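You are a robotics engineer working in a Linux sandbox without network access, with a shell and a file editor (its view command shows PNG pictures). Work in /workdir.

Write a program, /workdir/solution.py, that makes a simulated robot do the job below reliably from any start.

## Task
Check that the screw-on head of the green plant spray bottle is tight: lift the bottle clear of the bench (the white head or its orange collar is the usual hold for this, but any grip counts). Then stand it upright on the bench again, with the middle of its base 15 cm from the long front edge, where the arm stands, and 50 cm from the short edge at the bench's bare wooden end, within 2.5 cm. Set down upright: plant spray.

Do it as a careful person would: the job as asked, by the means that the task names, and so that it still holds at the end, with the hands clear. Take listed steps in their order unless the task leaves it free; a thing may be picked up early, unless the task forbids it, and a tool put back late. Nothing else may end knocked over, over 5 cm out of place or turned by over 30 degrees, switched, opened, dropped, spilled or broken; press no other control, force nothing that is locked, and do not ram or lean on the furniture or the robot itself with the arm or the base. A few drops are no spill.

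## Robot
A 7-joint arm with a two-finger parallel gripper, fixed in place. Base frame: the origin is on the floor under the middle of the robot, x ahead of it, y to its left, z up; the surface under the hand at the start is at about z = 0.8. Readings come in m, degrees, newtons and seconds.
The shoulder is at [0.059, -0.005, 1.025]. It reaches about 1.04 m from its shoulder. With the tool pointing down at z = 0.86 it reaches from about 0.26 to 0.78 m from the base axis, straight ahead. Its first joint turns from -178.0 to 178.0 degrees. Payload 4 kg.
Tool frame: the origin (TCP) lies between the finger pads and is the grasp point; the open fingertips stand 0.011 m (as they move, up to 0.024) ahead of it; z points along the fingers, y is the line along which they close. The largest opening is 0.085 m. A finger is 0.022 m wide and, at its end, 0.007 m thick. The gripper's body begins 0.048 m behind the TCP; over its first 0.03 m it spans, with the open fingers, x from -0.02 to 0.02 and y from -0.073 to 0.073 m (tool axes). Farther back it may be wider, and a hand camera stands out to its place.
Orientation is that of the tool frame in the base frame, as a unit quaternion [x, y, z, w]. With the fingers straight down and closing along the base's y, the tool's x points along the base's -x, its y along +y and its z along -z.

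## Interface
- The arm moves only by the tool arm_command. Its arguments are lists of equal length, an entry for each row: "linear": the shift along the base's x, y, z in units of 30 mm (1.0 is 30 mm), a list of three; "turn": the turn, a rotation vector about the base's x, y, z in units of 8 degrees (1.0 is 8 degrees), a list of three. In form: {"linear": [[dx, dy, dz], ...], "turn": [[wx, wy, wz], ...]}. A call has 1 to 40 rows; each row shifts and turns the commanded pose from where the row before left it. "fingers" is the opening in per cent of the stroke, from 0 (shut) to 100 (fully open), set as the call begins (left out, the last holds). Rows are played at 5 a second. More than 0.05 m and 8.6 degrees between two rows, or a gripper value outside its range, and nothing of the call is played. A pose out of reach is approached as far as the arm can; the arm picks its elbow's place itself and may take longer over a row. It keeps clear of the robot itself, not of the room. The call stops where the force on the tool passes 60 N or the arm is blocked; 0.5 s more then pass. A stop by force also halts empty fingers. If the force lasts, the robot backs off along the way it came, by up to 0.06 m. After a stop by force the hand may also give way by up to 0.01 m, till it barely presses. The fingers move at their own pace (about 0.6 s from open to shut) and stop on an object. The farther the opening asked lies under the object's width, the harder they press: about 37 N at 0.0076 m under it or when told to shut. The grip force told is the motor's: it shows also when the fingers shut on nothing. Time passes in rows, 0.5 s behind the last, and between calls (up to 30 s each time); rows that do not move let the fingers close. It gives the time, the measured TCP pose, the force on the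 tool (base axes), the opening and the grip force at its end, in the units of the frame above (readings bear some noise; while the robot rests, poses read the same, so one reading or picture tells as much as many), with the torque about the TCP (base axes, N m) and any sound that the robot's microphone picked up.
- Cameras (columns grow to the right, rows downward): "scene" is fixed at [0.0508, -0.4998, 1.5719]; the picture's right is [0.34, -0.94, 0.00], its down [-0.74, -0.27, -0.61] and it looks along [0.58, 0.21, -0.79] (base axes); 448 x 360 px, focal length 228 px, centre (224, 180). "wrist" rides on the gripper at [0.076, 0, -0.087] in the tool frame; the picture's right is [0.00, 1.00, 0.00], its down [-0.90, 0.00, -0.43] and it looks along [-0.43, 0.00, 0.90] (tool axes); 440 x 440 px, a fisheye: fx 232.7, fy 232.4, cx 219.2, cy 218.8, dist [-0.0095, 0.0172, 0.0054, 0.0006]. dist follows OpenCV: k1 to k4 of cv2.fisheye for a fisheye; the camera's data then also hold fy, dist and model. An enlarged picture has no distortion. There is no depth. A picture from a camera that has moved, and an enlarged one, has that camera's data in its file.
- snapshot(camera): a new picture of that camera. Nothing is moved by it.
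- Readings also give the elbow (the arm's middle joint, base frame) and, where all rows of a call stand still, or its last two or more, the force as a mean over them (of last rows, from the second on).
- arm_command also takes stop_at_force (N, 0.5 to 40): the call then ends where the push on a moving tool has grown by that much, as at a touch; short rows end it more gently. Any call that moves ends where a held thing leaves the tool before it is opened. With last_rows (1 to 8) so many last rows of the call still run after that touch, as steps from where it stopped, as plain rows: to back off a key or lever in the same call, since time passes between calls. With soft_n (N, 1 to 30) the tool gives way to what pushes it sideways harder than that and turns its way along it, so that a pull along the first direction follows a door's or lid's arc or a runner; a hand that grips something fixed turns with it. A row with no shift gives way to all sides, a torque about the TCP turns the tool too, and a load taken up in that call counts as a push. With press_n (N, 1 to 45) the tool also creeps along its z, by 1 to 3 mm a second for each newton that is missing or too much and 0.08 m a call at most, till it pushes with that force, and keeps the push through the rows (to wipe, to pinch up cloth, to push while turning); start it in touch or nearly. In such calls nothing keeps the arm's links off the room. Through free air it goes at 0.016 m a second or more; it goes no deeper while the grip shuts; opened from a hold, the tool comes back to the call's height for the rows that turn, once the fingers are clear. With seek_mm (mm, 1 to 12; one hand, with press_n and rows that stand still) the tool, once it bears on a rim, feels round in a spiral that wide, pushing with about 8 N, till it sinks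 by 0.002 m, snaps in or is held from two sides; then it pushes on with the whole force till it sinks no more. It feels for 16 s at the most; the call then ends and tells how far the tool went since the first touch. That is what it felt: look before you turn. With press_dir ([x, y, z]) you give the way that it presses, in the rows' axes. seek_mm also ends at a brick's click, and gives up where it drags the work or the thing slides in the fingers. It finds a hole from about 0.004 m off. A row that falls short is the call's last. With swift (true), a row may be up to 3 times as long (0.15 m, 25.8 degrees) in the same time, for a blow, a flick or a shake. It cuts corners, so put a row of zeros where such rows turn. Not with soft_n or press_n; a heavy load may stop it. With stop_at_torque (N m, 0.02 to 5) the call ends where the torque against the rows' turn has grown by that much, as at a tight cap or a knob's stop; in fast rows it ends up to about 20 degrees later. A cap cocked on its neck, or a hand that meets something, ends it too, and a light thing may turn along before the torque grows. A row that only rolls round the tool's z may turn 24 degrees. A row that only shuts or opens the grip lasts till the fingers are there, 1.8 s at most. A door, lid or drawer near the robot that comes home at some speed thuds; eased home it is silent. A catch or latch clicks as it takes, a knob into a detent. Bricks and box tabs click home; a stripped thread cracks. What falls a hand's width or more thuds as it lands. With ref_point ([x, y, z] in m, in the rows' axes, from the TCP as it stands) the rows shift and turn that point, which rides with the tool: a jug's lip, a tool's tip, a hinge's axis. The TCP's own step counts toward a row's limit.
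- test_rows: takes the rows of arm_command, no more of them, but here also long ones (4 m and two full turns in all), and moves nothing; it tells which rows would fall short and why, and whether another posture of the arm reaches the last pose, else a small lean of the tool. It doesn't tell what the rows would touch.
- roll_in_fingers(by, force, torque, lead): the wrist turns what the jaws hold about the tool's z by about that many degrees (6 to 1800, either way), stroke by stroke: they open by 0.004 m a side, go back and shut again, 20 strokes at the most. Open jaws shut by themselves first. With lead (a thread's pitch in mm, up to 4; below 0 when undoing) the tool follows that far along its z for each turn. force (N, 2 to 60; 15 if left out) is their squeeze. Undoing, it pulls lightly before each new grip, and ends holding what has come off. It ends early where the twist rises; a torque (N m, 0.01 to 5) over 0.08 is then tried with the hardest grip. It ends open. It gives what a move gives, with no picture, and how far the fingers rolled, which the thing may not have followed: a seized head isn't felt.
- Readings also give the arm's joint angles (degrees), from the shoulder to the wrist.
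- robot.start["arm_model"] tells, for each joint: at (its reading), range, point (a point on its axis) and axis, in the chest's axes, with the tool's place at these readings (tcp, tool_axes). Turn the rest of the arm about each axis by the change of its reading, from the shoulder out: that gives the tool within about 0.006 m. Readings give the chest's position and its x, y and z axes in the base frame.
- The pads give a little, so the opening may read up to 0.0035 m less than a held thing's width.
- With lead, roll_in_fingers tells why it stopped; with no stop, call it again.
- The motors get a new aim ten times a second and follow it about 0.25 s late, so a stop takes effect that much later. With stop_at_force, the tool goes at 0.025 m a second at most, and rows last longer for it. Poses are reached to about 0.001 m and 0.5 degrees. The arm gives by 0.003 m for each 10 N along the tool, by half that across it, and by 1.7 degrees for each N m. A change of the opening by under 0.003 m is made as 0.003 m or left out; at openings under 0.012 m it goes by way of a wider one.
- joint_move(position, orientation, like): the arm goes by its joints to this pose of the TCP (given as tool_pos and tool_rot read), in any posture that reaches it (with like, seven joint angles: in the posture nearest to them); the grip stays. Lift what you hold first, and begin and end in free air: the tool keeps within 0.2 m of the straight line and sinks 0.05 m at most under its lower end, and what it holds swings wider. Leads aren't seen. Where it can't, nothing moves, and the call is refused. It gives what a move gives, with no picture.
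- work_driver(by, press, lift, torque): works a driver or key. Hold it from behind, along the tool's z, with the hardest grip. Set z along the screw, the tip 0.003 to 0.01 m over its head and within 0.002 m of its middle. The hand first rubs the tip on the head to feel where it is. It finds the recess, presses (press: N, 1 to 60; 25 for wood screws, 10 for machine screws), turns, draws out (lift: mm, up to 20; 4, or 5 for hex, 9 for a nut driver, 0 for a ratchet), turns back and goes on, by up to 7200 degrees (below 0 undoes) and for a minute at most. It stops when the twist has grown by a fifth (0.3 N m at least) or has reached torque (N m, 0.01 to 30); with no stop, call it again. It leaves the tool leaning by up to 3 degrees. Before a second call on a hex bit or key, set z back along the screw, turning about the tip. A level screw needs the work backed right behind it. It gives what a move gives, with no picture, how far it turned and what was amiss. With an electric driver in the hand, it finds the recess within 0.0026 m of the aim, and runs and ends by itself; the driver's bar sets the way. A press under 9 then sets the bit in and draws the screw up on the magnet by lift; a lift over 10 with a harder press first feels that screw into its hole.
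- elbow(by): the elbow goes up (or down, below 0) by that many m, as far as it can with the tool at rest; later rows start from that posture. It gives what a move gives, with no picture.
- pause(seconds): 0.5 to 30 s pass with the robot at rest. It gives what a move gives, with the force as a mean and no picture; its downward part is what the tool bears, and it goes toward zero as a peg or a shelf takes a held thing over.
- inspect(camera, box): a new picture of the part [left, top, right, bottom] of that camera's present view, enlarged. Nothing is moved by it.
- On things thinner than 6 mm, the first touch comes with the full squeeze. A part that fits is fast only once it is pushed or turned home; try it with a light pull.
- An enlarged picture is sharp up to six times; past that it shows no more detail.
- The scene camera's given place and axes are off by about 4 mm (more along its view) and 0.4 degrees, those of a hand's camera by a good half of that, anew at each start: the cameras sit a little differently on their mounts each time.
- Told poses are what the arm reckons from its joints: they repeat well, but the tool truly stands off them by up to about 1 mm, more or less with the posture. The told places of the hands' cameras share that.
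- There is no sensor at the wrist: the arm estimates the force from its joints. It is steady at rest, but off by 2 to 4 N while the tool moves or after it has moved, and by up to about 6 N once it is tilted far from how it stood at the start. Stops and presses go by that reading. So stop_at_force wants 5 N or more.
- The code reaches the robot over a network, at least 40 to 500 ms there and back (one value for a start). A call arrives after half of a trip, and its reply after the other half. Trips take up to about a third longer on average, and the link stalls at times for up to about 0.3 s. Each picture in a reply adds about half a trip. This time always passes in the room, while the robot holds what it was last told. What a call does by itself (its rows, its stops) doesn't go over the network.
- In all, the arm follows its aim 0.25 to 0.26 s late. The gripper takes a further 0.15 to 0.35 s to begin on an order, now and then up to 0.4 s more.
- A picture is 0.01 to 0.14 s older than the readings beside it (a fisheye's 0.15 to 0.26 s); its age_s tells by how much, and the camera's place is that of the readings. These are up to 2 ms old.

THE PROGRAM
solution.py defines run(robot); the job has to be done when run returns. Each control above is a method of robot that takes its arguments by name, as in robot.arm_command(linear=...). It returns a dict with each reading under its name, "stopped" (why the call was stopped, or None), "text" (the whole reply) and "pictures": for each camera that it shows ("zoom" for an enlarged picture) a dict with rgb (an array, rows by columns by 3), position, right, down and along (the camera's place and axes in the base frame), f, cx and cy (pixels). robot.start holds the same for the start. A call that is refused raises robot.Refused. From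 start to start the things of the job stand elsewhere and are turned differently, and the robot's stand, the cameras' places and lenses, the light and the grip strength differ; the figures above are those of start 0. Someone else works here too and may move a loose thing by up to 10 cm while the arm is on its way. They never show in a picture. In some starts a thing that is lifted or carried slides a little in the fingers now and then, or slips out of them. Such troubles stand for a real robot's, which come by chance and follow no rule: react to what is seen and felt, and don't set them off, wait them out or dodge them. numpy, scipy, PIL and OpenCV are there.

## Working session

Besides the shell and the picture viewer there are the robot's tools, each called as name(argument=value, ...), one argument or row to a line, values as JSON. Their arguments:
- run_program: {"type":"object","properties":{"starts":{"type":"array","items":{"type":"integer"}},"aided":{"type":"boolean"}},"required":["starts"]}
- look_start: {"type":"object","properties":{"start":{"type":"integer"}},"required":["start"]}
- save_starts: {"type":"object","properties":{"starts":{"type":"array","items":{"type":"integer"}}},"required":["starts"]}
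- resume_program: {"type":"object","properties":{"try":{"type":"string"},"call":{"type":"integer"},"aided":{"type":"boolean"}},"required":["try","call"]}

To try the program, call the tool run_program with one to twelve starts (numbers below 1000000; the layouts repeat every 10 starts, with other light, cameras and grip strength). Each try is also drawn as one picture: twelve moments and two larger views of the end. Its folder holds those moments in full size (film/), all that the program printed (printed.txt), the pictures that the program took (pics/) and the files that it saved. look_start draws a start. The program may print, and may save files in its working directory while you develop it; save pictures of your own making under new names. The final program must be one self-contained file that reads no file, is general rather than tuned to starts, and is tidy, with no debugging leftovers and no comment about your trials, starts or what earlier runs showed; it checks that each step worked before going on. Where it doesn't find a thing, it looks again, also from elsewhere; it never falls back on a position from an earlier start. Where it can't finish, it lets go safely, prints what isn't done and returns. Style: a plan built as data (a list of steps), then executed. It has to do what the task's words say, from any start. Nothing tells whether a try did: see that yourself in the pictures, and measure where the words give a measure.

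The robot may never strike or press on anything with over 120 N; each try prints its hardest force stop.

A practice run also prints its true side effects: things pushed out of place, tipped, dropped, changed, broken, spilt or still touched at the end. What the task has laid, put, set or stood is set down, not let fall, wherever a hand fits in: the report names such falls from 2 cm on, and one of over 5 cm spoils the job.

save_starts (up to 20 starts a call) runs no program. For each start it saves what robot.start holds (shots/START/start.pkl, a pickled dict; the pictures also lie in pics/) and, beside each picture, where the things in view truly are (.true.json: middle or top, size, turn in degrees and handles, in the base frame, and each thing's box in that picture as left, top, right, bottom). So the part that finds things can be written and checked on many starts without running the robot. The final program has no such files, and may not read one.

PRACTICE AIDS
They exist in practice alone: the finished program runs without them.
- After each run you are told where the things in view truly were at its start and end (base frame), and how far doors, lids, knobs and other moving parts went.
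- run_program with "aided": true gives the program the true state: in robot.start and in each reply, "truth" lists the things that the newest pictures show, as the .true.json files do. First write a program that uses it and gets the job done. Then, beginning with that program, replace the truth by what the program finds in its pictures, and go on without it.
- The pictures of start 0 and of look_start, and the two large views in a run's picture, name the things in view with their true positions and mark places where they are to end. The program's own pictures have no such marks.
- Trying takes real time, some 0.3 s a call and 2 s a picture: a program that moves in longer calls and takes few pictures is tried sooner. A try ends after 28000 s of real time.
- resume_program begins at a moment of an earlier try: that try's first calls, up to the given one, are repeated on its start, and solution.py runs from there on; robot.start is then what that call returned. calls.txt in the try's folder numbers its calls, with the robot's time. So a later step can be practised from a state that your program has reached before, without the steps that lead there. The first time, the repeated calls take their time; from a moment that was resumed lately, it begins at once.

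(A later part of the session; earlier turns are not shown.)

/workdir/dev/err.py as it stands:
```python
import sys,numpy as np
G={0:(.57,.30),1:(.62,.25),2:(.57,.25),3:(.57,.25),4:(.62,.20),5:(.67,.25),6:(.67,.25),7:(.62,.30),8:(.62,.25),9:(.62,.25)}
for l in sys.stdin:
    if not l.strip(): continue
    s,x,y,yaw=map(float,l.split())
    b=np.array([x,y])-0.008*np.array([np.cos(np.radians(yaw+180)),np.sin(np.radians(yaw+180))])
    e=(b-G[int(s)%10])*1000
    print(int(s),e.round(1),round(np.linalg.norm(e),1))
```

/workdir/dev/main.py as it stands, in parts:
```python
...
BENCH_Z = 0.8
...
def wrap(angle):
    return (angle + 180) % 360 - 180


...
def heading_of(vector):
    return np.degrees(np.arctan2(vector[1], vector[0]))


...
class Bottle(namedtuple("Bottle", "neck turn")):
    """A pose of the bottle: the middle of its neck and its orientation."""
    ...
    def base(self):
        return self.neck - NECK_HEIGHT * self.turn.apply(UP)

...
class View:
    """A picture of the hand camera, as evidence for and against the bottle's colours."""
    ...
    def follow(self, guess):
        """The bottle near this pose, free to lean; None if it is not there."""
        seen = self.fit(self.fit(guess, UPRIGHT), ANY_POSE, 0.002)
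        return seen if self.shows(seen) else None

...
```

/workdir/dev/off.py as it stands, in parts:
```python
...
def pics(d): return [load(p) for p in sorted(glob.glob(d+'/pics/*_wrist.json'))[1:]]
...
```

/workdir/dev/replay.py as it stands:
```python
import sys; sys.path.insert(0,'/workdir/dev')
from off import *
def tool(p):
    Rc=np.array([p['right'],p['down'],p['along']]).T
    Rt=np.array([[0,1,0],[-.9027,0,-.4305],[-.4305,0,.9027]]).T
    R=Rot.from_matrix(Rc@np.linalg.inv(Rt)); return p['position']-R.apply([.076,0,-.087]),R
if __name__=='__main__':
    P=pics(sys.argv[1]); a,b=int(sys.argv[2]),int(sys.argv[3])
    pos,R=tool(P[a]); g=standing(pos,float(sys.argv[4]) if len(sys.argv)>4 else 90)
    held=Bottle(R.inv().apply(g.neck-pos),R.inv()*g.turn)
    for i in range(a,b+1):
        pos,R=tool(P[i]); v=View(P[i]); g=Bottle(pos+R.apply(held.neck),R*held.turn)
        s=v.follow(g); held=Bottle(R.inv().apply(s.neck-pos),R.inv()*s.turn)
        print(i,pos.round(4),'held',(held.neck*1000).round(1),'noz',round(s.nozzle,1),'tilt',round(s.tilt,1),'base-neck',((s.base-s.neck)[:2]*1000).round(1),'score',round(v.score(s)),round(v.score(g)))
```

run_program(
  starts=[1210,2321,3432,4543,5654,6765,7876,8987,9098,10109,11310,12424],
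)

```text
start 1210: the program ran to its end; ended at 97 s after 48 calls; force stops 0; side effects: none; picture: runs/020_start1210/film.png
truly, at the start (base frame, m): plant spray middle [0.586, -0.362, 0.912], turned -90.0 degrees; bench front top [0.545, -0.24, 0.8], turned -90.0 degrees; plant spray trigger middle [0.586, -0.331, 0.98], turned to -0.0 degrees (shut 0.0, open 20.0)
truly, at the end (base frame, m): plant spray middle [0.562, 0.309, 0.912], turned -45.0 degrees; bench front top [0.545, -0.24, 0.8], turned -90.0 degrees; plant spray trigger middle [0.54, 0.33, 0.98], turned to -0.0 degrees (shut 0.0, open 20.0)
truly, parts that move: plant spray trigger turns from 0 (shut) to 20 (open) degrees: -0 at the start, -0 to -0 on the way, -0 at the end; pliers handle turns from 0 (shut) to 14 (open) degrees: 14 at the start, 14 to 14 on the way, 14 at the end; front clamp screw turns from 0 (shut) to 1440 (open) degrees: 0 at the start, 0 to 0 on the way, 0 at the end; front clamp jaw slides from 0 (shut) to 12 (open) mm: 0 at the start, 0 to 0 on the way, 0 at the end; side clamp screw turns from 0 (shut) to 1440 (open) degrees: 0 at the start, 0 to 0 on the way, 0 at the end; blue mini drawer slides from 0 (shut) to 88 (open) mm: -0 at the start, -0 to -0 on the way, -0 at the end; green mini drawer slides from 0 (shut) to 88 (open) mm: -0 at the start, -0 to -0 on the way, -0 at the end; pink mini drawer slides from 0 (shut) to 88 (open) mm: -0 at the start, -0 to -0 on the way, -0 at the end
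The bottle was lifted and stands upright 3 mm from its measured place.

start 2321: the program ran to its end; ended at 92 s after 46 calls; force stops 0; side effects: none; picture: runs/020_start2321/film.png
truly, at the start (base frame, m): plant spray middle [0.549, -0.254, 0.912], turned -90.0 degrees; bench front top [0.595, -0.29, 0.8], turned -90.0 degrees; plant spray trigger middle [0.549, -0.223, 0.98], turned to -0.0 degrees (shut 0.0, open 20.0)
truly, at the end (base frame, m): plant spray middle [0.612, 0.26, 0.912], turned -45.0 degrees; bench front top [0.595, -0.29, 0.8], turned -90.0 degrees; plant spray trigger middle [0.591, 0.282, 0.98], turned to -0.0 degrees (shut 0.0, open 20.0); flat-nose pliers middle [0.602, 0.393, 0.807], turned -90.0 degrees; pliers handle middle [0.635, 0.402, 0.806], turned to 14.0 degrees (shut 0.0, open 14.0)
truly, parts that move: plant spray trigger turns from 0 (shut) to 20 (open) degrees: -0 at the start, -0 to -0 on the way, -0 at the end; pliers handle turns from 0 (shut) to 14 (open) degrees: 14 at the start, 14 to 14 on the way, 14 at the end; front clamp screw turns from 0 (shut) to 1440 (open) degrees: 0 at the start, 0 to 0 on the way, 0 at the end; front clamp jaw slides from 0 (shut) to 12 (open) mm: 0 at the start, 0 to 0 on the way, 0 at the end; side clamp screw turns from 0 (shut) to 1440 (open) degrees: 0 at the start, 0 to 0 on the way, 0 at the end; red mini drawer slides from 0 (shut) to 88 (open) mm: 0 at the start, 0 to 0 on the way, 0 at the end; blue mini drawer slides from 0 (shut) to 88 (open) mm: -0 at the start, -0 to -0 on the way, -0 at the end; green mini drawer slides from 0 (shut) to 88 (open) mm: -0 at the start, -0 to -0 on the way, -0 at the end
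The bottle was lifted and stands upright 3 mm from its measured place.

start 3432: the program ran to its end; ended at 97 s after 44 calls; force stops 0; side effects: none; picture: runs/020_start3432/film.png
truly, at the start (base frame, m): plant spray middle [0.468, -0.087, 0.912], turned -90.0 degrees; bench front top [0.545, -0.29, 0.8], turned -90.0 degrees; plant spray trigger middle [0.468, -0.056, 0.98], turned to -0.0 degrees (shut 0.0, open 20.0)
truly, at the end (base frame, m): plant spray middle [0.566, 0.263, 0.912], turned -71.0 degrees; bench front top [0.545, -0.29, 0.8], turned -90.0 degrees; plant spray trigger middle [0.556, 0.292, 0.98], turned to -0.0 degrees (shut 0.0, open 20.0)
truly, parts that move: plant spray trigger turns from 0 (shut) to 20 (open) degrees: -0 at the start, -0 to -0 on the way, -0 at the end; front clamp screw turns from 0 (shut) to 1440 (open) degrees: 0 at the start, 0 to 0 on the way, 0 at the end; pliers handle turns from 0 (shut) to 14 (open) degrees: 14 at the start, 14 to 14 on the way, 14 at the end; front clamp jaw slides from 0 (shut) to 12 (open) mm: 0 at the start, 0 to 0 on the way, 0 at the end; side clamp screw turns from 0 (shut) to 1440 (open) degrees: 0 at the start, 0 to 0 on the way, 0 at the end; red mini drawer slides from 0 (shut) to 88 (open) mm: 0 at the start, 0 to 0 on the way, 0 at the end; blue mini drawer slides from 0 (shut) to 88 (open) mm: -0 at the start, -0 to -0 on the way, -0 at the end; green mini drawer slides from 0 (shut) to 88 (open) mm: -0 at the start, -0 to -0 on the way, -0 at the end
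The bottle was lifted and stands upright 4 mm from its measured place.

start 4543: the program ran to its end; ended at 101 s after 46 calls; force stops 0; side effects: none; picture: runs/020_start4543/film.png
truly, at the start (base frame, m): plant spray middle [0.617, -0.225, 0.912], turned -90.0 degrees; bench front top [0.545, -0.29, 0.8], turned -90.0 degrees; plant spray trigger middle [0.617, -0.194, 0.98], turned to -0.0 degrees (shut 0.0, open 20.0)
truly, at the end (base frame, m): plant spray middle [0.561, 0.261, 0.912], turned -45.0 degrees; bench front top [0.545, -0.29, 0.8], turned -90.0 degrees; plant spray trigger middle [0.54, 0.283, 0.98], turned to -0.0 degrees (shut 0.0, open 20.0)
truly, parts that move: plant spray trigger turns from 0 (shut) to 20 (open) degrees: -0 at the start, -0 to -0 on the way, -0 at the end; front clamp screw turns from 0 (shut) to 1440 (open) degrees: 0 at the start, 0 to 0 on the way, 0 at the end; pliers handle turns from 0 (shut) to 14 (open) degrees: 14 at the start, 14 to 14 on the way, 14 at the end; front clamp jaw slides from 0 (shut) to 12 (open) mm: 0 at the start, 0 to 0 on the way, 0 at the end; side clamp screw turns from 0 (shut) to 1440 (open) degrees: 0 at the start, 0 to 0 on the way, 0 at the end; red mini drawer slides from 0 (shut) to 88 (open) mm: 0 at the start, 0 to 0 on the way, 0 at the end; blue mini drawer slides from 0 (shut) to 88 (open) mm: -0 at the start, -0 to -0 on the way, -0 at the end; green mini drawer slides from 0 (shut) to 88 (open) mm: -0 at the start, -0 to -0 on the way, -0 at the end
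The bottle was lifted and stands upright 5 mm from its measured place.

start 5654: the program ran to its end; ended at 102 s after 46 calls; force stops 0; side effects: none; picture: runs/020_start5654/film.png
truly, at the start (base frame, m): plant spray middle [0.632, -0.292, 0.912], turned -90.0 degrees; bench front top [0.595, -0.34, 0.8], turned -90.0 degrees; flat-nose pliers middle [0.602, 0.352, 0.807], turned -90.0 degrees; pliers handle middle [0.635, 0.361, 0.806], turned to 14.0 degrees (shut 0.0, open 14.0); front clamp screw middle [0.758, 0.36, 0.823], turned to 0.0 degrees (shut 0.0, open 1440.0); front clamp jaw middle [0.81, 0.36, 0.821], slid to 0.0 (shut 0.0, open 0.012)
truly, at the end (base frame, m): plant spray middle [0.616, 0.207, 0.912], turned -55.0 degrees; bench front top [0.595, -0.34, 0.8], turned -90.0 degrees; plant spray trigger middle [0.599, 0.232, 0.98], turned to -0.0 degrees (shut 0.0, open 20.0); flat-nose pliers middle [0.602, 0.352, 0.807], turned -90.0 degrees; pliers handle middle [0.635, 0.361, 0.806], turned to 14.0 degrees (shut 0.0, open 14.0)
truly, parts that move: pliers handle turns from 0 (shut) to 14 (open) degrees: 14 at the start, 14 to 14 on the way, 14 at the end; front clamp screw turns from 0 (shut) to 1440 (open) degrees: 0 at the start, 0 to 0 on the way, 0 at the end; front clamp jaw slides from 0 (shut) to 12 (open) mm: 0 at the start, 0 to 0 on the way, 0 at the end; side clamp screw turns from 0 (shut) to 1440 (open) degrees: 0 at the start, 0 to 0 on the way, 0 at the end; plant spray trigger turns from 0 (shut) to 20 (open) degrees: -0 at the start, -0 to -0 on the way, -0 at the end; red mini drawer slides from 0 (shut) to 88 (open) mm: 0 at the start, 0 to 0 on the way, 0 at the end; blue mini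 drawer slides from 0 (shut) to 88 (open) mm: -0 at the start, -0 to -0 on the way, -0 at the end; green mini drawer slides from 0 (shut) to 88 (open) mm: -0 at the start, -0 to -0 on the way, -0 at the end
The bottle was lifted and stands upright 4 mm from its measured place.

start 6765: the program ran to its end; ended at 94 s after 44 calls; force stops 0; side effects: none; picture: runs/020_start6765/film.png
truly, at the start (base frame, m): plant spray middle [0.694, -0.131, 0.912], turned -90.0 degrees; bench front top [0.645, -0.29, 0.8], turned -90.0 degrees; plant spray trigger middle [0.694, -0.1, 0.98], turned to -0.0 degrees (shut 0.0, open 20.0)
truly, at the end (base frame, m): plant spray middle [0.669, 0.261, 0.912], turned -90.0 degrees; bench front top [0.645, -0.29, 0.8], turned -90.0 degrees; plant spray trigger middle [0.67, 0.292, 0.98], turned to -0.0 degrees (shut 0.0, open 20.0)
truly, parts that move: plant spray trigger turns from 0 (shut) to 20 (open) degrees: -0 at the start, -0 to -0 on the way, -0 at the end; pliers handle turns from 0 (shut) to 14 (open) degrees: 14 at the start, 14 to 14 on the way, 14 at the end; front clamp screw turns from 0 (shut) to 1440 (open) degrees: 0 at the start, 0 to 0 on the way, 0 at the end; front clamp jaw slides from 0 (shut) to 12 (open) mm: 0 at the start, 0 to 0 on the way, 0 at the end; side clamp screw turns from 0 (shut) to 1440 (open) degrees: 0 at the start, 0 to 0 on the way, 0 at the end; red mini drawer slides from 0 (shut) to 88 (open) mm: 0 at the start, 0 to 0 on the way, 0 at the end; blue mini drawer slides from 0 (shut) to 88 (open) mm: -0 at the start, -0 to -0 on the way, -0 at the end; green mini drawer slides from 0 (shut) to 88 (open) mm: -0 at the start, -0 to -0 on the way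, -0 at the end
The bottle was lifted and stands upright 3 mm from its measured place.

start 7876: the program ran to its end; ended at 82 s after 44 calls; force stops 0; side effects: none; picture: runs/020_start7876/film.png
truly, at the start (base frame, m): plant spray middle [0.711, -0.083, 0.912], turned -90.0 degrees; bench front top [0.645, -0.29, 0.8], turned -90.0 degrees; flat-nose pliers middle [0.652, 0.401, 0.807], turned -90.0 degrees
truly, at the end (base frame, m): plant spray middle [0.669, 0.263, 0.912], turned -90.0 degrees; bench front top [0.645, -0.29, 0.8], turned -90.0 degrees; plant spray trigger middle [0.669, 0.293, 0.98], turned to -0.0 degrees (shut 0.0, open 20.0); flat-nose pliers middle [0.652, 0.401, 0.807], turned -90.0 degrees; pliers handle middle [0.685, 0.41, 0.806], turned to 14.0 degrees (shut 0.0, open 14.0)
truly, parts that move: plant spray trigger turns from 0 (shut) to 20 (open) degrees: -0 at the start, -0 to -0 on the way, -0 at the end; pliers handle turns from 0 (shut) to 14 (open) degrees: 14 at the start, 14 to 14 on the way, 14 at the end; front clamp screw turns from 0 (shut) to 1440 (open) degrees: 0 at the start, 0 to 0 on the way, 0 at the end; front clamp jaw slides from 0 (shut) to 12 (open) mm: 0 at the start, 0 to 0 on the way, 0 at the end; side clamp screw turns from 0 (shut) to 1440 (open) degrees: 0 at the start, 0 to 0 on the way, 0 at the end; blue mini drawer slides from 0 (shut) to 88 (open) mm: -0 at the start, -0 to -0 on the way, -0 at the end; red mini drawer slides from 0 (shut) to 88 (open) mm: 0 at the start, 0 to 0 on the way, 0 at the end; green mini drawer slides from 0 (shut) to 88 (open) mm: -0 at the start, -0 to -0 on the way, -0 at the end
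The bottle was lifted and stands upright 2 mm from its measured place.

start 8987: the program ran to its end; ended at 94 s after 42 calls; force stops 0; side effects: none; picture: runs/020_start8987/film.png
truly, at the start (base frame, m): plant spray middle [0.691, 0.079, 0.912], turned -90.0 degrees; bench front top [0.595, -0.24, 0.8], turned -90.0 degrees; plant spray trigger middle [0.691, 0.11, 0.98], turned to -0.0 degrees (shut 0.0, open 20.0)
truly, at the end (base frame, m): plant spray middle [0.617, 0.311, 0.912], turned -98.0 degrees; bench front top [0.595, -0.24, 0.8], turned -90.0 degrees; plant spray trigger middle [0.621, 0.341, 0.98], turned to -0.0 degrees (shut 0.0, open 20.0)
truly, parts that move: plant spray trigger turns from 0 (shut) to 20 (open) degrees: -0 at the start, -0 to -0 on the way, -0 at the end; pliers handle turns from 0 (shut) to 14 (open) degrees: 14 at the start, 14 to 14 on the way, 14 at the end; front clamp screw turns from 0 (shut) to 1440 (open) degrees: 0 at the start, 0 to 0 on the way, 0 at the end; front clamp jaw slides from 0 (shut) to 12 (open) mm: 0 at the start, 0 to 0 on the way, 0 at the end; side clamp screw turns from 0 (shut) to 1440 (open) degrees: 0 at the start, 0 to 0 on the way, 0 at the end; red mini drawer slides from 0 (shut) to 88 (open) mm: 0 at the start, 0 to 0 on the way, 0 at the end; blue mini drawer slides from 0 (shut) to 88 (open) mm: -0 at the start, -0 to -0 on the way, -0 at the end; green mini drawer slides from 0 (shut) to 88 (open) mm: -0 at the start, -0 to -0 on the way, -0 at the end
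The bottle was lifted and stands upright 2 mm from its measured place.

start 9098: the program ran to its end; ended at 89 s after 44 calls; force stops 0; side effects: none; picture: runs/020_start9098/film.png
truly, at the start (base frame, m): plant spray middle [0.638, -0.178, 0.912], turned -90.0 degrees; bench front top [0.595, -0.29, 0.8], turned -90.0 degrees; plant spray trigger middle [0.638, -0.147, 0.98], turned to -0.0 degrees (shut 0.0, open 20.0)
truly, at the end (base frame, m): plant spray middle [0.613, 0.252, 0.912], turned -39.0 degrees; bench front top [0.595, -0.29, 0.8], turned -90.0 degrees; plant spray trigger middle [0.589, 0.271, 0.98], turned to -0.0 degrees (shut 0.0, open 20.0)
truly, parts that move: plant spray trigger turns from 0 (shut) to 20 (open) degrees: -0 at the start, -0 to -0 on the way, -0 at the end; pliers handle turns from 0 (shut) to 14 (open) degrees: 14 at the start, 14 to 14 on the way, 14 at the end; front clamp screw turns from 0 (shut) to 1440 (open) degrees: 0 at the start, 0 to 0 on the way, 0 at the end; front clamp jaw slides from 0 (shut) to 12 (open) mm: 0 at the start, 0 to 0 on the way, 0 at the end; side clamp screw turns from 0 (shut) to 1440 (open) degrees: 0 at the start, 0 to 0 on the way, 0 at the end; red mini drawer slides from 0 (shut) to 88 (open) mm: 0 at the start, 0 to 0 on the way, 0 at the end; blue mini drawer slides from 0 (shut) to 88 (open) mm: -0 at the start, -0 to -0 on the way, -0 at the end; green mini drawer slides from 0 (shut) to 88 (open) mm: -0 at the start, -0 to -0 on the way, -0 at the end
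The bottle was lifted and stands upright 2 mm from its measured place.

start 10109: the program ran to its end; ended at 94 s after 46 calls; force stops 0; side effects: none; picture: runs/020_start10109/film.png
truly, at the start (base frame, m): plant spray middle [0.495, -0.324, 0.912], turned -90.0 degrees; bench front top [0.595, -0.29, 0.8], turned -90.0 degrees
truly, at the end (base frame, m): plant spray middle [0.616, 0.254, 0.912], turned -50.0 degrees; bench front top [0.595, -0.29, 0.8], turned -90.0 degrees; plant spray trigger middle [0.596, 0.277, 0.98], turned to -0.0 degrees (shut 0.0, open 20.0)
truly, parts that move: pliers handle turns from 0 (shut) to 14 (open) degrees: 14 at the start, 14 to 14 on the way, 14 at the end; front clamp screw turns from 0 (shut) to 1440 (open) degrees: 0 at the start, 0 to 0 on the way, 0 at the end; front clamp jaw slides from 0 (shut) to 12 (open) mm: 0 at the start, 0 to 0 on the way, 0 at the end; side clamp screw turns from 0 (shut) to 1440 (open) degrees: 0 at the start, 0 to 0 on the way, 0 at the end; side clamp jaw slides from 0 (shut) to 12 (open) mm: 0 at the start, 0 to 0 on the way, 0 at the end; plant spray trigger turns from 0 (shut) to 20 (open) degrees: -0 at the start, -0 to -0 on the way, -0 at the end; red mini drawer slides from 0 (shut) to 88 (open) mm: 0 at the start, 0 to 0 on the way, 0 at the end; blue mini drawer slides from 0 (shut) to 88 (open) mm: -0 at the start, -0 to -0 on the way, -0 at the end
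The bottle was lifted and stands upright 2 mm from its measured place.

start 11310: the program ran to its end; ended at 94 s after 48 calls; force stops 0; side effects: none; picture: runs/020_start11310/film.png
truly, at the start (base frame, m): plant spray middle [0.586, -0.362, 0.912], turned -90.0 degrees; bench front top [0.545, -0.24, 0.8], turned -90.0 degrees
truly, at the end (base frame, m): plant spray middle [0.562, 0.308, 0.912], turned -39.0 degrees; bench front top [0.545, -0.24, 0.8], turned -90.0 degrees; plant spray trigger middle [0.538, 0.327, 0.98], turned to -0.0 degrees (shut 0.0, open 20.0)
truly, parts that move: pliers handle turns from 0 (shut) to 14 (open) degrees: 14 at the start, 14 to 14 on the way, 14 at the end; front clamp screw turns from 0 (shut) to 1440 (open) degrees: 0 at the start, 0 to 0 on the way, 0 at the end; front clamp jaw slides from 0 (shut) to 12 (open) mm: 0 at the start, 0 to 0 on the way, 0 at the end; side clamp screw turns from 0 (shut) to 1440 (open) degrees: 0 at the start, 0 to 0 on the way, 0 at the end; plant spray trigger turns from 0 (shut) to 20 (open) degrees: -0 at the start, -0 to -0 on the way, -0 at the end; red mini drawer slides from 0 (shut) to 88 (open) mm: 0 at the start, 0 to 0 on the way, 0 at the end; blue mini drawer slides from 0 (shut) to 88 (open) mm: -0 at the start, -0 to -0 on the way, -0 at the end; green mini drawer slides from 0 (shut) to 88 (open) mm: -0 at the start, -0 to -0 on the way, -0 at the end
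The bottle was lifted and stands upright 1 mm from its measured place.

start 12424: the program ran to its end; ended at 92 s after 46 calls; force stops 0; side effects: none; picture: runs/020_start12424/film.png
truly, at the start (base frame, m): plant spray middle [0.632, -0.292, 0.912], turned -90.0 degrees; bench front top [0.595, -0.34, 0.8], turned -90.0 degrees; plant spray trigger middle [0.632, -0.261, 0.98], turned to -0.0 degrees (shut 0.0, open 20.0)
truly, at the end (base frame, m): plant spray middle [0.618, 0.206, 0.912], turned -49.0 degrees; bench front top [0.595, -0.34, 0.8], turned -90.0 degrees; plant spray trigger middle [0.598, 0.229, 0.98], turned to -0.0 degrees (shut 0.0, open 20.0); flat-nose pliers middle [0.602, 0.352, 0.807], turned -90.0 degrees; pliers handle middle [0.635, 0.361, 0.806], turned to 14.0 degrees (shut 0.0, open 14.0)
truly, parts that move: plant spray trigger turns from 0 (shut) to 20 (open) degrees: -0 at the start, -0 to -0 on the way, -0 at the end; pliers handle turns from 0 (shut) to 14 (open) degrees: 14 at the start, 14 to 14 on the way, 14 at the end; front clamp screw turns from 0 (shut) to 1440 (open) degrees: 0 at the start, 0 to 0 on the way, 0 at the end; front clamp jaw slides from 0 (shut) to 12 (open) mm: 0 at the start, 0 to 0 on the way, 0 at the end; side clamp screw turns from 0 (shut) to 1440 (open) degrees: 0 at the start, 0 to 0 on the way, 0 at the end; red mini drawer slides from 0 (shut) to 88 (open) mm: 0 at the start, 0 to 0 on the way, 0 at the end; blue mini drawer slides from 0 (shut) to 88 (open) mm: -0 at the start, -0 to -0 on the way, -0 at the end; green mini drawer slides from 0 (shut) to 88 (open) mm: -0 at the start, -0 to -0 on the way, -0 at the end
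The bottle was lifted and stands upright 3 mm from its measured place.
```

```bash
cd /workdir && python3 dev/err.py <<'E'
1210 .562 .309 -45
2321 .612 .260 -45
3432 .566 .263 -71
4543 .561 .261 -45
5654 .616 .207 -55
6765 .669 .261 -90
7876 .669 .263 -90
8987 .617 .311 -98
9098 .613 .252 -39
10109 .616 .254 -50
11310 .562 .308 -39
12424 .618 .206 -49
E
python3 dev/off.py 020
```

```text
1210 [-2.3  3.3] 4.1
2321 [-2.3  4.3] 4.9
3432 [-1.4  5.4] 5.6
4543 [-3.3  5.3] 6.3
5654 [0.6 0.4] 0.7
6765 [-1.  3.] 3.2
7876 [-1.  5.] 5.1
8987 [-4.1  3.1] 5.1
9098 [-0.8 -3. ] 3.1
10109 [ 1.1 -2.1] 2.4
11310 [-1.8  3. ] 3.5
12424 [ 3.2 -0. ] 3.2
10109 0.62 0.62 first [ 4.  -4.5] place [ 4.  -1.8] spot [ 4.  -1.8] final seen [ 5.  -0.2] 130 18
11310 0.62 0.62 first [-3.   5.7] place [-3.   1.9] spot [-3.   1.9] final seen [-1.6  3.6] 141 19
1210 0.62 0.62 first [1.4 4.7] place [1.4 1.9] spot [1.4 1.9] final seen [1.7 4.6] 141 19
12424 0.62 0.62 first [2.8 2. ] place [2.8 0.3] spot [2.8 0.3] final seen [5.8 1.2] 136 18
2321 0.62 0.62 first [-2.9  5.6] place [-2.9  3. ] spot [-2.9  3. ] final seen [-1.6  5.7] 135 18
3432 0.62 0.62 first [0.9 4.3] place [0.9 5. ] spot [0.9 5. ] final seen [1.9 8.9] 111 17
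4543 0.62 0.62 first [1.8 5.3] place [1.8 1.6] spot [1.8 1.6] final seen [1.4 6.4] 138 18
5654 0.62 0.62 first [-3.2  6.9] place [-3.2  4.7] spot [-3.2  4.7] final seen [0.3 4.9] 128 18
6765 0.62 0.62 first [-1.7  1.8] place [-1.7  0.3] spot [-1.7  0.3] final seen [-1.6  0.5] 89 17
7876 0.62 0.62 first [-0.7  8.9] place [-0.7  4.7] spot [-0.7  4.7] final seen [0.1 7. ] 90 17
8987 0.62 0.62 first [-0.9  8.1] place [-0.9  6.5] spot [-0.9  6.5] final seen [-2.2  7.4] 82 16
9098 0.62 0.62 first [-0.4 -2. ] place [-0.4 -0.7] spot [-0.4 -0.7] final seen [0.2 0.9] 142 17
```

run_program(
  starts=[200001,310112,420223,530334,640445,750556,860667,970778,180889,290990,777777,999999],
)

```text
start 200001: the program ran to its end; ended at 109 s after 46 calls; force stops 0; side effects: none; picture: runs/021_start200001/film.png
truly, at the start (base frame, m): plant spray middle [0.549, -0.254, 0.912], turned -90.0 degrees; bench front top [0.595, -0.29, 0.8], turned -90.0 degrees
truly, at the end (base frame, m): plant spray middle [0.613, 0.256, 0.912], turned -39.0 degrees; bench front top [0.595, -0.29, 0.8], turned -90.0 degrees; plant spray trigger middle [0.589, 0.275, 0.98], turned to -0.0 degrees (shut 0.0, open 20.0); flat-nose pliers middle [0.602, 0.393, 0.807], turned -90.0 degrees; pliers handle middle [0.635, 0.402, 0.806], turned to 14.0 degrees (shut 0.0, open 14.0)
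truly, parts that move: pliers handle turns from 0 (shut) to 14 (open) degrees: 14 at the start, 14 to 14 on the way, 14 at the end; front clamp screw turns from 0 (shut) to 1440 (open) degrees: 0 at the start, 0 to 0 on the way, 0 at the end; front clamp jaw slides from 0 (shut) to 12 (open) mm: 0 at the start, 0 to 0 on the way, 0 at the end; side clamp screw turns from 0 (shut) to 1440 (open) degrees: 0 at the start, 0 to 0 on the way, 0 at the end; plant spray trigger turns from 0 (shut) to 20 (open) degrees: -0 at the start, -0 to -0 on the way, -0 at the end; red mini drawer slides from 0 (shut) to 88 (open) mm: 0 at the start, 0 to 0 on the way, 0 at the end; blue mini drawer slides from 0 (shut) to 88 (open) mm: -0 at the start, -0 to -0 on the way, -0 at the end; green mini drawer slides from 0 (shut) to 88 (open) mm: -0 at the start, -0 to -0 on the way, -0 at the end
The bottle was lifted and stands upright 3 mm from its measured place.

start 310112: the program ran to its end; ended at 85 s after 43 calls; force stops 0; side effects: none; picture: runs/021_start310112/film.png
truly, at the start (base frame, m): plant spray middle [0.468, -0.087, 0.912], turned -90.0 degrees; bench front top [0.545, -0.29, 0.8], turned -90.0 degrees; plant spray trigger middle [0.468, -0.056, 0.98], turned to -0.0 degrees (shut 0.0, open 20.0)
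truly, at the end (base frame, m): plant spray middle [0.57, 0.261, 0.912], turned -81.0 degrees; bench front top [0.545, -0.29, 0.8], turned -90.0 degrees; plant spray trigger middle [0.565, 0.291, 0.98], turned to -0.0 degrees (shut 0.0, open 20.0)
truly, parts that move: plant spray trigger turns from 0 (shut) to 20 (open) degrees: -0 at the start, -0 to -0 on the way, -0 at the end; front clamp screw turns from 0 (shut) to 1440 (open) degrees: 0 at the start, 0 to 0 on the way, 0 at the end; pliers handle turns from 0 (shut) to 14 (open) degrees: 14 at the start, 14 to 14 on the way, 14 at the end; front clamp jaw slides from 0 (shut) to 12 (open) mm: 0 at the start, 0 to 0 on the way, 0 at the end; side clamp screw turns from 0 (shut) to 1440 (open) degrees: 0 at the start, 0 to 0 on the way, 0 at the end; red mini drawer slides from 0 (shut) to 88 (open) mm: 0 at the start, 0 to 0 on the way, 0 at the end; blue mini drawer slides from 0 (shut) to 88 (open) mm: -0 at the start, -0 to -0 on the way, -0 at the end; green mini drawer slides from 0 (shut) to 88 (open) mm: -0 at the start, -0 to -0 on the way, -0 at the end
The bottle was lifted and stands upright 3 mm from its measured place.

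start 420223: the program ran to its end; ended at 97 s after 46 calls; force stops 0; side effects: none; picture: runs/021_start420223/film.png
truly, at the start (base frame, m): plant spray middle [0.617, -0.225, 0.912], turned -90.0 degrees; bench front top [0.545, -0.29, 0.8], turned -90.0 degrees; plant spray trigger middle [0.617, -0.194, 0.98], turned to -0.0 degrees (shut 0.0, open 20.0)
truly, at the end (base frame, m): plant spray middle [0.563, 0.256, 0.912], turned -39.0 degrees; bench front top [0.545, -0.29, 0.8], turned -90.0 degrees; plant spray trigger middle [0.54, 0.275, 0.98], turned to -0.0 degrees (shut 0.0, open 20.0)
truly, parts that move: plant spray trigger turns from 0 (shut) to 20 (open) degrees: -0 at the start, -0 to -0 on the way, -0 at the end; front clamp screw turns from 0 (shut) to 1440 (open) degrees: 0 at the start, 0 to 0 on the way, 0 at the end; pliers handle turns from 0 (shut) to 14 (open) degrees: 14 at the start, 14 to 14 on the way, 14 at the end; front clamp jaw slides from 0 (shut) to 12 (open) mm: 0 at the start, 0 to 0 on the way, 0 at the end; side clamp screw turns from 0 (shut) to 1440 (open) degrees: 0 at the start, 0 to 0 on the way, 0 at the end; red mini drawer slides from 0 (shut) to 88 (open) mm: 0 at the start, 0 to 0 on the way, 0 at the end; blue mini drawer slides from 0 (shut) to 88 (open) mm: -0 at the start, -0 to -0 on the way, -0 at the end; green mini drawer slides from 0 (shut) to 88 (open) mm: -0 at the start, -0 to -0 on the way, -0 at the end
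The bottle was lifted and stands upright 2 mm from its measured place.

start 530334: the program ran to its end; ended at 87 s after 46 calls; force stops 0; side effects: none; picture: runs/021_start530334/film.png
truly, at the start (base frame, m): plant spray middle [0.632, -0.292, 0.912], turned -90.0 degrees; bench front top [0.595, -0.34, 0.8], turned -90.0 degrees; flat-nose pliers middle [0.602, 0.352, 0.807], turned -90.0 degrees; pliers handle middle [0.635, 0.361, 0.806], turned to 14.0 degrees (shut 0.0, open 14.0); front clamp screw middle [0.758, 0.36, 0.823], turned to 0.0 degrees (shut 0.0, open 1440.0); front clamp jaw middle [0.81, 0.36, 0.821], slid to 0.0 (shut 0.0, open 0.012)
truly, at the end (base frame, m): plant spray middle [0.614, 0.21, 0.912], turned -51.0 degrees; bench front top [0.595, -0.34, 0.8], turned -90.0 degrees; plant spray trigger middle [0.595, 0.234, 0.98], turned to -0.0 degrees (shut 0.0, open 20.0); flat-nose pliers middle [0.602, 0.352, 0.807], turned -90.0 degrees; pliers handle middle [0.635, 0.361, 0.806], turned to 14.0 degrees (shut 0.0, open 14.0)
truly, parts that move: pliers handle turns from 0 (shut) to 14 (open) degrees: 14 at the start, 14 to 14 on the way, 14 at the end; front clamp screw turns from 0 (shut) to 1440 (open) degrees: 0 at the start, 0 to 0 on the way, 0 at the end; front clamp jaw slides from 0 (shut) to 12 (open) mm: 0 at the start, 0 to 0 on the way, 0 at the end; side clamp screw turns from 0 (shut) to 1440 (open) degrees: 0 at the start, 0 to 0 on the way, 0 at the end; plant spray trigger turns from 0 (shut) to 20 (open) degrees: -0 at the start, -0 to -0 on the way, -0 at the end; red mini drawer slides from 0 (shut) to 88 (open) mm: 0 at the start, 0 to 0 on the way, 0 at the end; blue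 mini drawer slides from 0 (shut) to 88 (open) mm: -0 at the start, -0 to -0 on the way, -0 at the end; green mini drawer slides from 0 (shut) to 88 (open) mm: -0 at the start, -0 to -0 on the way, -0 at the end
The bottle was lifted and stands upright 3 mm from its measured place.

start 640445: the program ran to its end; ended at 83 s after 44 calls; force stops 0; side effects: none; picture: runs/021_start640445/film.png
truly, at the start (base frame, m): plant spray middle [0.694, -0.131, 0.912], turned -90.0 degrees; bench front top [0.645, -0.29, 0.8], turned -90.0 degrees
truly, at the end (base frame, m): plant spray middle [0.668, 0.258, 0.912], turned -90.0 degrees; bench front top [0.645, -0.29, 0.8], turned -90.0 degrees; plant spray trigger middle [0.668, 0.288, 0.98], turned to -0.0 degrees (shut 0.0, open 20.0)
truly, parts that move: pliers handle turns from 0 (shut) to 14 (open) degrees: 14 at the start, 14 to 14 on the way, 14 at the end; front clamp screw turns from 0 (shut) to 1440 (open) degrees: 0 at the start, 0 to 0 on the way, 0 at the end; front clamp jaw slides from 0 (shut) to 12 (open) mm: 0 at the start, 0 to 0 on the way, 0 at the end; side clamp screw turns from 0 (shut) to 1440 (open) degrees: 0 at the start, 0 to 0 on the way, 0 at the end; plant spray trigger turns from 0 (shut) to 20 (open) degrees: -0 at the start, -0 to -0 on the way, -0 at the end; red mini drawer slides from 0 (shut) to 88 (open) mm: 0 at the start, 0 to 0 on the way, 0 at the end; blue mini drawer slides from 0 (shut) to 88 (open) mm: -0 at the start, -0 to -0 on the way, -0 at the end; green mini drawer slides from 0 (shut) to 88 (open) mm: -0 at the start, -0 to -0 on the way, -0 at the end
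The bottle was lifted and stands upright 2 mm from its measured place.

start 750556: the program ran to its end; ended at 93 s after 44 calls; force stops 0; side effects: none; picture: runs/021_start750556/film.png
truly, at the start (base frame, m): plant spray middle [0.711, -0.083, 0.912], turned -90.0 degrees; bench front top [0.645, -0.29, 0.8], turned -90.0 degrees; plant spray trigger middle [0.711, -0.052, 0.98], turned to -0.0 degrees (shut 0.0, open 20.0)
truly, at the end (base frame, m): plant spray middle [0.671, 0.26, 0.912], turned -93.0 degrees; bench front top [0.645, -0.29, 0.8], turned -90.0 degrees; plant spray trigger middle [0.673, 0.29, 0.98], turned to -0.0 degrees (shut 0.0, open 20.0); flat-nose pliers middle [0.652, 0.401, 0.807], turned -90.0 degrees; pliers handle middle [0.685, 0.41, 0.806], turned to 14.0 degrees (shut 0.0, open 14.0)
truly, parts that move: plant spray trigger turns from 0 (shut) to 20 (open) degrees: -0 at the start, -0 to -0 on the way, -0 at the end; pliers handle turns from 0 (shut) to 14 (open) degrees: 14 at the start, 14 to 14 on the way, 14 at the end; front clamp screw turns from 0 (shut) to 1440 (open) degrees: 0 at the start, 0 to 0 on the way, 0 at the end; front clamp jaw slides from 0 (shut) to 12 (open) mm: 0 at the start, 0 to 0 on the way, 0 at the end; side clamp screw turns from 0 (shut) to 1440 (open) degrees: 0 at the start, 0 to 0 on the way, 0 at the end; blue mini drawer slides from 0 (shut) to 88 (open) mm: -0 at the start, -0 to -0 on the way, -0 at the end; red mini drawer slides from 0 (shut) to 88 (open) mm: 0 at the start, 0 to 0 on the way, 0 at the end; green mini drawer slides from 0 (shut) to 88 (open) mm: -0 at the start, -0 to -0 on the way, -0 at the end
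The bottle was lifted and stands upright 2 mm from its measured place.

start 860667: the program ran to its end; ended at 78 s after 41 calls; force stops 0; side effects: none; picture: runs/021_start860667/film.png
truly, at the start (base frame, m): plant spray middle [0.691, 0.079, 0.912], turned -90.0 degrees; bench front top [0.595, -0.24, 0.8], turned -90.0 degrees; plant spray trigger middle [0.691, 0.11, 0.98], turned to -0.0 degrees (shut 0.0, open 20.0)
truly, at the end (base frame, m): plant spray middle [0.619, 0.314, 0.912], turned -90.0 degrees; bench front top [0.595, -0.24, 0.8], turned -90.0 degrees; plant spray trigger middle [0.618, 0.345, 0.98], turned to -0.0 degrees (shut 0.0, open 20.0)
truly, parts that move: plant spray trigger turns from 0 (shut) to 20 (open) degrees: -0 at the start, -0 to -0 on the way, -0 at the end; pliers handle turns from 0 (shut) to 14 (open) degrees: 14 at the start, 14 to 14 on the way, 14 at the end; front clamp screw turns from 0 (shut) to 1440 (open) degrees: 0 at the start, 0 to 0 on the way, 0 at the end; front clamp jaw slides from 0 (shut) to 12 (open) mm: 0 at the start, 0 to 0 on the way, 0 at the end; red mini drawer slides from 0 (shut) to 88 (open) mm: 0 at the start, 0 to 0 on the way, 0 at the end; blue mini drawer slides from 0 (shut) to 88 (open) mm: -0 at the start, -0 to -0 on the way, -0 at the end; green mini drawer slides from 0 (shut) to 88 (open) mm: -0 at the start, -0 to -0 on the way, -0 at the end; pink mini drawer slides from 0 (shut) to 88 (open) mm: -0 at the start, -0 to -0 on the way, -0 at the end
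The bottle was lifted and stands upright 2 mm from its measured place.

start 970778: the program ran to its end; ended at 99 s after 44 calls; force stops 0; side effects: none; picture: runs/021_start970778/film.png
truly, at the start (base frame, m): plant spray middle [0.638, -0.178, 0.912], turned -90.0 degrees; bench front top [0.595, -0.29, 0.8], turned -90.0 degrees; plant spray trigger middle [0.638, -0.147, 0.98], turned to -0.0 degrees (shut 0.0, open 20.0)
truly, at the end (base frame, m): plant spray middle [0.614, 0.258, 0.912], turned -45.0 degrees; bench front top [0.595, -0.29, 0.8], turned -90.0 degrees; plant spray trigger middle [0.592, 0.28, 0.98], turned to -0.0 degrees (shut 0.0, open 20.0)
truly, parts that move: plant spray trigger turns from 0 (shut) to 20 (open) degrees: -0 at the start, -0 to -0 on the way, -0 at the end; pliers handle turns from 0 (shut) to 14 (open) degrees: 14 at the start, 14 to 14 on the way, 14 at the end; front clamp screw turns from 0 (shut) to 1440 (open) degrees: 0 at the start, 0 to 0 on the way, 0 at the end; front clamp jaw slides from 0 (shut) to 12 (open) mm: 0 at the start, 0 to 0 on the way, 0 at the end; side clamp screw turns from 0 (shut) to 1440 (open) degrees: 0 at the start, 0 to 0 on the way, 0 at the end; red mini drawer slides from 0 (shut) to 88 (open) mm: 0 at the start, 0 to 0 on the way, 0 at the end; blue mini drawer slides from 0 (shut) to 88 (open) mm: -0 at the start, -0 to -0 on the way, -0 at the end; green mini drawer slides from 0 (shut) to 88 (open) mm: -0 at the start, -0 to -0 on the way, -0 at the end
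The bottle was lifted and stands upright 4 mm from its measured place.

start 180889: the program ran to its end; ended at 86 s after 46 calls; force stops 0; side effects: none; picture: runs/021_start180889/film.png
truly, at the start (base frame, m): plant spray middle [0.495, -0.324, 0.912], turned -90.0 degrees; bench front top [0.595, -0.29, 0.8], turned -90.0 degrees; plant spray trigger middle [0.495, -0.293, 0.98], turned to -0.0 degrees (shut 0.0, open 20.0)
truly, at the end (base frame, m): plant spray middle [0.611, 0.257, 0.912], turned -40.0 degrees; bench front top [0.595, -0.29, 0.8], turned -90.0 degrees; plant spray trigger middle [0.588, 0.276, 0.98], turned to -0.0 degrees (shut 0.0, open 20.0)
truly, parts that move: plant spray trigger turns from 0 (shut) to 20 (open) degrees: -0 at the start, -0 to -0 on the way, -0 at the end; pliers handle turns from 0 (shut) to 14 (open) degrees: 14 at the start, 14 to 14 on the way, 14 at the end; front clamp screw turns from 0 (shut) to 1440 (open) degrees: 0 at the start, 0 to 0 on the way, 0 at the end; front clamp jaw slides from 0 (shut) to 12 (open) mm: 0 at the start, 0 to 0 on the way, 0 at the end; side clamp screw turns from 0 (shut) to 1440 (open) degrees: 0 at the start, 0 to 0 on the way, 0 at the end; red mini drawer slides from 0 (shut) to 88 (open) mm: 0 at the start, 0 to 0 on the way, 0 at the end; blue mini drawer slides from 0 (shut) to 88 (open) mm: -0 at the start, -0 to -0 on the way, -0 at the end; green mini drawer slides from 0 (shut) to 88 (open) mm: -0 at the start, -0 to -0 on the way, -0 at the end
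The bottle was lifted and stands upright 2 mm from its measured place.

start 290990: the program ran to its end; ended at 113 s after 48 calls; force stops 0; side effects: none; picture: runs/021_start290990/film.png
truly, at the start (base frame, m): plant spray middle [0.586, -0.362, 0.912], turned -90.0 degrees; bench front top [0.545, -0.24, 0.8], turned -90.0 degrees; plant spray trigger middle [0.586, -0.331, 0.98], turned to -0.0 degrees (shut 0.0, open 20.0)
truly, at the end (base frame, m): plant spray middle [0.562, 0.305, 0.912], turned -40.0 degrees; bench front top [0.545, -0.24, 0.8], turned -90.0 degrees; plant spray trigger middle [0.539, 0.325, 0.98], turned to -0.0 degrees (shut 0.0, open 20.0)
truly, parts that move: plant spray trigger turns from 0 (shut) to 20 (open) degrees: -0 at the start, -0 to -0 on the way, -0 at the end; pliers handle turns from 0 (shut) to 14 (open) degrees: 14 at the start, 14 to 14 on the way, 14 at the end; front clamp screw turns from 0 (shut) to 1440 (open) degrees: 0 at the start, 0 to 0 on the way, 0 at the end; front clamp jaw slides from 0 (shut) to 12 (open) mm: 0 at the start, 0 to 0 on the way, 0 at the end; red mini drawer slides from 0 (shut) to 88 (open) mm: 0 at the start, 0 to 0 on the way, 0 at the end; blue mini drawer slides from 0 (shut) to 88 (open) mm: -0 at the start, -0 to -0 on the way, -0 at the end; green mini drawer slides from 0 (shut) to 88 (open) mm: -0 at the start, -0 to -0 on the way, -0 at the end; pink mini drawer slides from 0 (shut) to 88 (open) mm: -0 at the start, -0 to -0 on the way, -0 at the end
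The bottle was lifted and stands upright 3 mm from its measured place.

start 777777: the program ran to its end; ended at 81 s after 42 calls; force stops 0; side effects: none; picture: runs/021_start777777/film.png
truly, at the start (base frame, m): plant spray middle [0.691, 0.079, 0.912], turned -90.0 degrees; bench front top [0.595, -0.24, 0.8], turned -90.0 degrees; plant spray trigger middle [0.691, 0.11, 0.98], turned to -0.0 degrees (shut 0.0, open 20.0)
truly, at the end (base frame, m): plant spray middle [0.62, 0.308, 0.912], turned -90.0 degrees; bench front top [0.595, -0.24, 0.8], turned -90.0 degrees; plant spray trigger middle [0.62, 0.339, 0.98], turned to -0.0 degrees (shut 0.0, open 20.0)
truly, parts that move: plant spray trigger turns from 0 (shut) to 20 (open) degrees: -0 at the start, -0 to -0 on the way, -0 at the end; pliers handle turns from 0 (shut) to 14 (open) degrees: 14 at the start, 14 to 14 on the way, 14 at the end; front clamp screw turns from 0 (shut) to 1440 (open) degrees: 0 at the start, 0 to 0 on the way, 0 at the end; front clamp jaw slides from 0 (shut) to 12 (open) mm: 0 at the start, 0 to 0 on the way, 0 at the end; side clamp screw turns from 0 (shut) to 1440 (open) degrees: 0 at the start, 0 to 0 on the way, 0 at the end; red mini drawer slides from 0 (shut) to 88 (open) mm: 0 at the start, 0 to 0 on the way, 0 at the end; blue mini drawer slides from 0 (shut) to 88 (open) mm: -0 at the start, -0 to -0 on the way, -0 at the end; green mini drawer slides from 0 (shut) to 88 (open) mm: -0 at the start, -0 to -0 on the way, -0 at the end
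The bottle was lifted and stands upright 2 mm from its measured place.

start 999999: the program ran to its end; ended at 102 s after 46 calls; force stops 0; side effects: none; picture: runs/021_start999999/film.png
truly, at the start (base frame, m): plant spray middle [0.495, -0.324, 0.912], turned -90.0 degrees; bench front top [0.595, -0.29, 0.8], turned -90.0 degrees; plant spray trigger middle [0.495, -0.293, 0.98], turned to -0.0 degrees (shut 0.0, open 20.0)
truly, at the end (base frame, m): plant spray middle [0.611, 0.255, 0.912], turned -40.0 degrees; bench front top [0.595, -0.29, 0.8], turned -90.0 degrees; plant spray trigger middle [0.588, 0.275, 0.98], turned to -0.0 degrees (shut 0.0, open 20.0)
truly, parts that move: plant spray trigger turns from 0 (shut) to 20 (open) degrees: -0 at the start, -0 to -0 on the way, -0 at the end; pliers handle turns from 0 (shut) to 14 (open) degrees: 14 at the start, 14 to 14 on the way, 14 at the end; front clamp screw turns from 0 (shut) to 1440 (open) degrees: 0 at the start, 0 to 0 on the way, 0 at the end; front clamp jaw slides from 0 (shut) to 12 (open) mm: 0 at the start, 0 to 0 on the way, 0 at the end; side clamp screw turns from 0 (shut) to 1440 (open) degrees: 0 at the start, 0 to 0 on the way, 0 at the end; red mini drawer slides from 0 (shut) to 88 (open) mm: 0 at the start, 0 to 0 on the way, 0 at the end; blue mini drawer slides from 0 (shut) to 88 (open) mm: -0 at the start, -0 to -0 on the way, -0 at the end; green mini drawer slides from 0 (shut) to 88 (open) mm: -0 at the start, -0 to -0 on the way, -0 at the end
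The bottle was lifted and stands upright 3 mm from its measured place.
```

```bash
cd /workdir && python3 dev/err.py <<'E'
200001 .613 .256 -39
310112 .570 .261 -81
420223 .563 .256 -39
530334 .614 .210 -51
640445 .668 .258 -90
750556 .671 .260 -93
860667 .619 .314 -90
970778 .614 .258 -45
180889 .611 .257 -40
290990 .562 .305 -40
777777 .620 .308 -90
999999 .611 .255 -40
E
cat > dev/audit.py <<'E'
import sys; sys.path.insert(0,'/workdir/dev')
from replay import *
from multiprocessing import Pool
S={0:(.586,-.362),1:(.549,-.254),2:(.468,-.087),3:(.617,-.225),4:(.632,-.292),5:(.694,-.131),6:(.711,-.083),7:(.691,.079),8:(.638,-.178),9:(.495,-.324)}
def one(d):
    s=int(d.split('start')[1]); P=pics(d); T=[tool(p) for p in P]
    li=[i for i in range(6,len(P)) if T[i][0][2]>1.0][0]
    pos,R=T[li-2]; held=Bottle(np.zeros(3),R.inv()*Rot.from_euler('z',90,degrees=True)); H=[];N=[];lift=None;tl=0
    for i in range(li-2,len(P)-2):
        pos,R=T[i]; g=Bottle(pos+R.apply(held.neck),R*held.turn); b=View(P[i]).follow(g)
        held=Bottle(R.inv().apply(b.neck-pos),R.inv()*b.turn); H.append(held.neck*1000); N.append(wrap(b.nozzle-heading_of(R.apply([0,1,0]))-90)); tl=max(tl,b.tilt)
        if i==li: lift=b.base[2]-BENCH_Z
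    H=np.array(H[1:]); N=np.array(N[1:]); st=np.linalg.norm(np.diff(H,axis=0),axis=1).max(); sn=np.abs(np.diff(N)).max()
    return s,((T[li-1][0][:2]-np.array(S[s%10])+[0,.008])*1000).round(),round(lift*1000),round(st,1),round(sn,1),round(tl,1),'SLIDE' if st>2.8 or sn>2.5 else ''
D=sorted(sum([glob.glob(f'/workdir/runs/{p}_start*') for p in sys.argv[1:]],[]))
with Pool(2) as p:
    R=p.map(one,D)
for r in R: print(*r)
print(sum(bool(r[-1]) for r in R),len(R))
E
OMP_NUM_THREADS=1 python3 dev/audit.py 019 020 021; cat runs/019_*/printed.txt runs/020_*/printed.txt runs/021_*/printed.txt | grep -v "was lifted" | head
```

```text
200001 [-0.8  1. ] 1.2
310112 [1.3 3.1] 3.3
420223 [-0.8  1. ] 1.2
530334 [-1.   3.8] 3.9
640445 [-2.  0.] 2.0
750556 [0.6 2. ] 2.1
860667 [-1.  6.] 6.1
970778 [-0.3  2.3] 2.4
180889 [-2.9  1.9] 3.4
290990 [-1.9 -0.1] 1.9
777777 [0. 0.] 0.0
999999 [-2.9 -0.1] 2.9
100 [6. 4.] 66 0.3 0.2 1.1 
101 [3. 3.] 68 0.6 0.4 0.6 
102 [2. 3.] 68 0.4 0.4 1.9 
103 [5. 1.] 62 4.2 4.9 1.0 SLIDE
104 [ 2. -0.] 67 5.0 6.3 0.7 SLIDE
105 [-2. -1.] 71 0.4 0.2 2.6 
106 [1. 3.] 67 1.1 0.1 2.4 
107 [3. 2.] 65 6.0 3.7 1.9 SLIDE
108 [2. 4.] 67 15.2 6.4 1.6 SLIDE
109 [3. 2.] 67 0.2 0.4 0.9 
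10109 [ 4. -0.] 67 0.4 0.4 0.7 
11310 [-0.  0.] 67 4.7 6.0 1.2 SLIDE
1210 [ 1. -2.] 71 0.3 0.3 1.5 
12424 [1. 0.] 68 4.5 5.5 0.8 SLIDE
2321 [-2. -0.] 68 0.7 0.4 1.1 
3432 [2. 2.] 71 4.5 5.8 1.3 SLIDE
4543 [ 2. -2.] 70 0.5 1.1 1.6 
5654 [0. 4.] 67 0.4 0.4 1.1 
6765 [ 0. -0.] 67 0.8 0.2 0.7 
7876 [-0.  1.] 71 1.7 0.1 2.4 
8987 [3. 5.] 71 9.1 6.2 2.1 SLIDE
9098 [2. 1.] 64 3.7 6.7 0.5 SLIDE
180889 [5. 1.] 70 0.3 0.3 0.5 
200001 [-0. -2.] 66 4.1 2.5 1.5 SLIDE
290990 [1. 1.] 67 0.3 0.1 0.3 
310112 [2. 3.] 70 0.5 0.1 1.3 
420223 [-2.  1.] 63 4.5 3.4 0.7 SLIDE
530334 [ 0. -1.] 66 4.0 4.1 0.7 SLIDE
640445 [2. 1.] 66 0.6 0.3 1.4 
750556 [0. 2.] 65 4.4 3.4 1.5 SLIDE
777777 [0. 2.] 68 0.6 0.2 0.4 
860667 [-2. -4.] 69 1.0 0.3 1.1 
970778 [3. 1.] 68 0.4 0.2 0.7 
999999 [2. 1.] 68 0.4 0.3 0.6 
13 34
```

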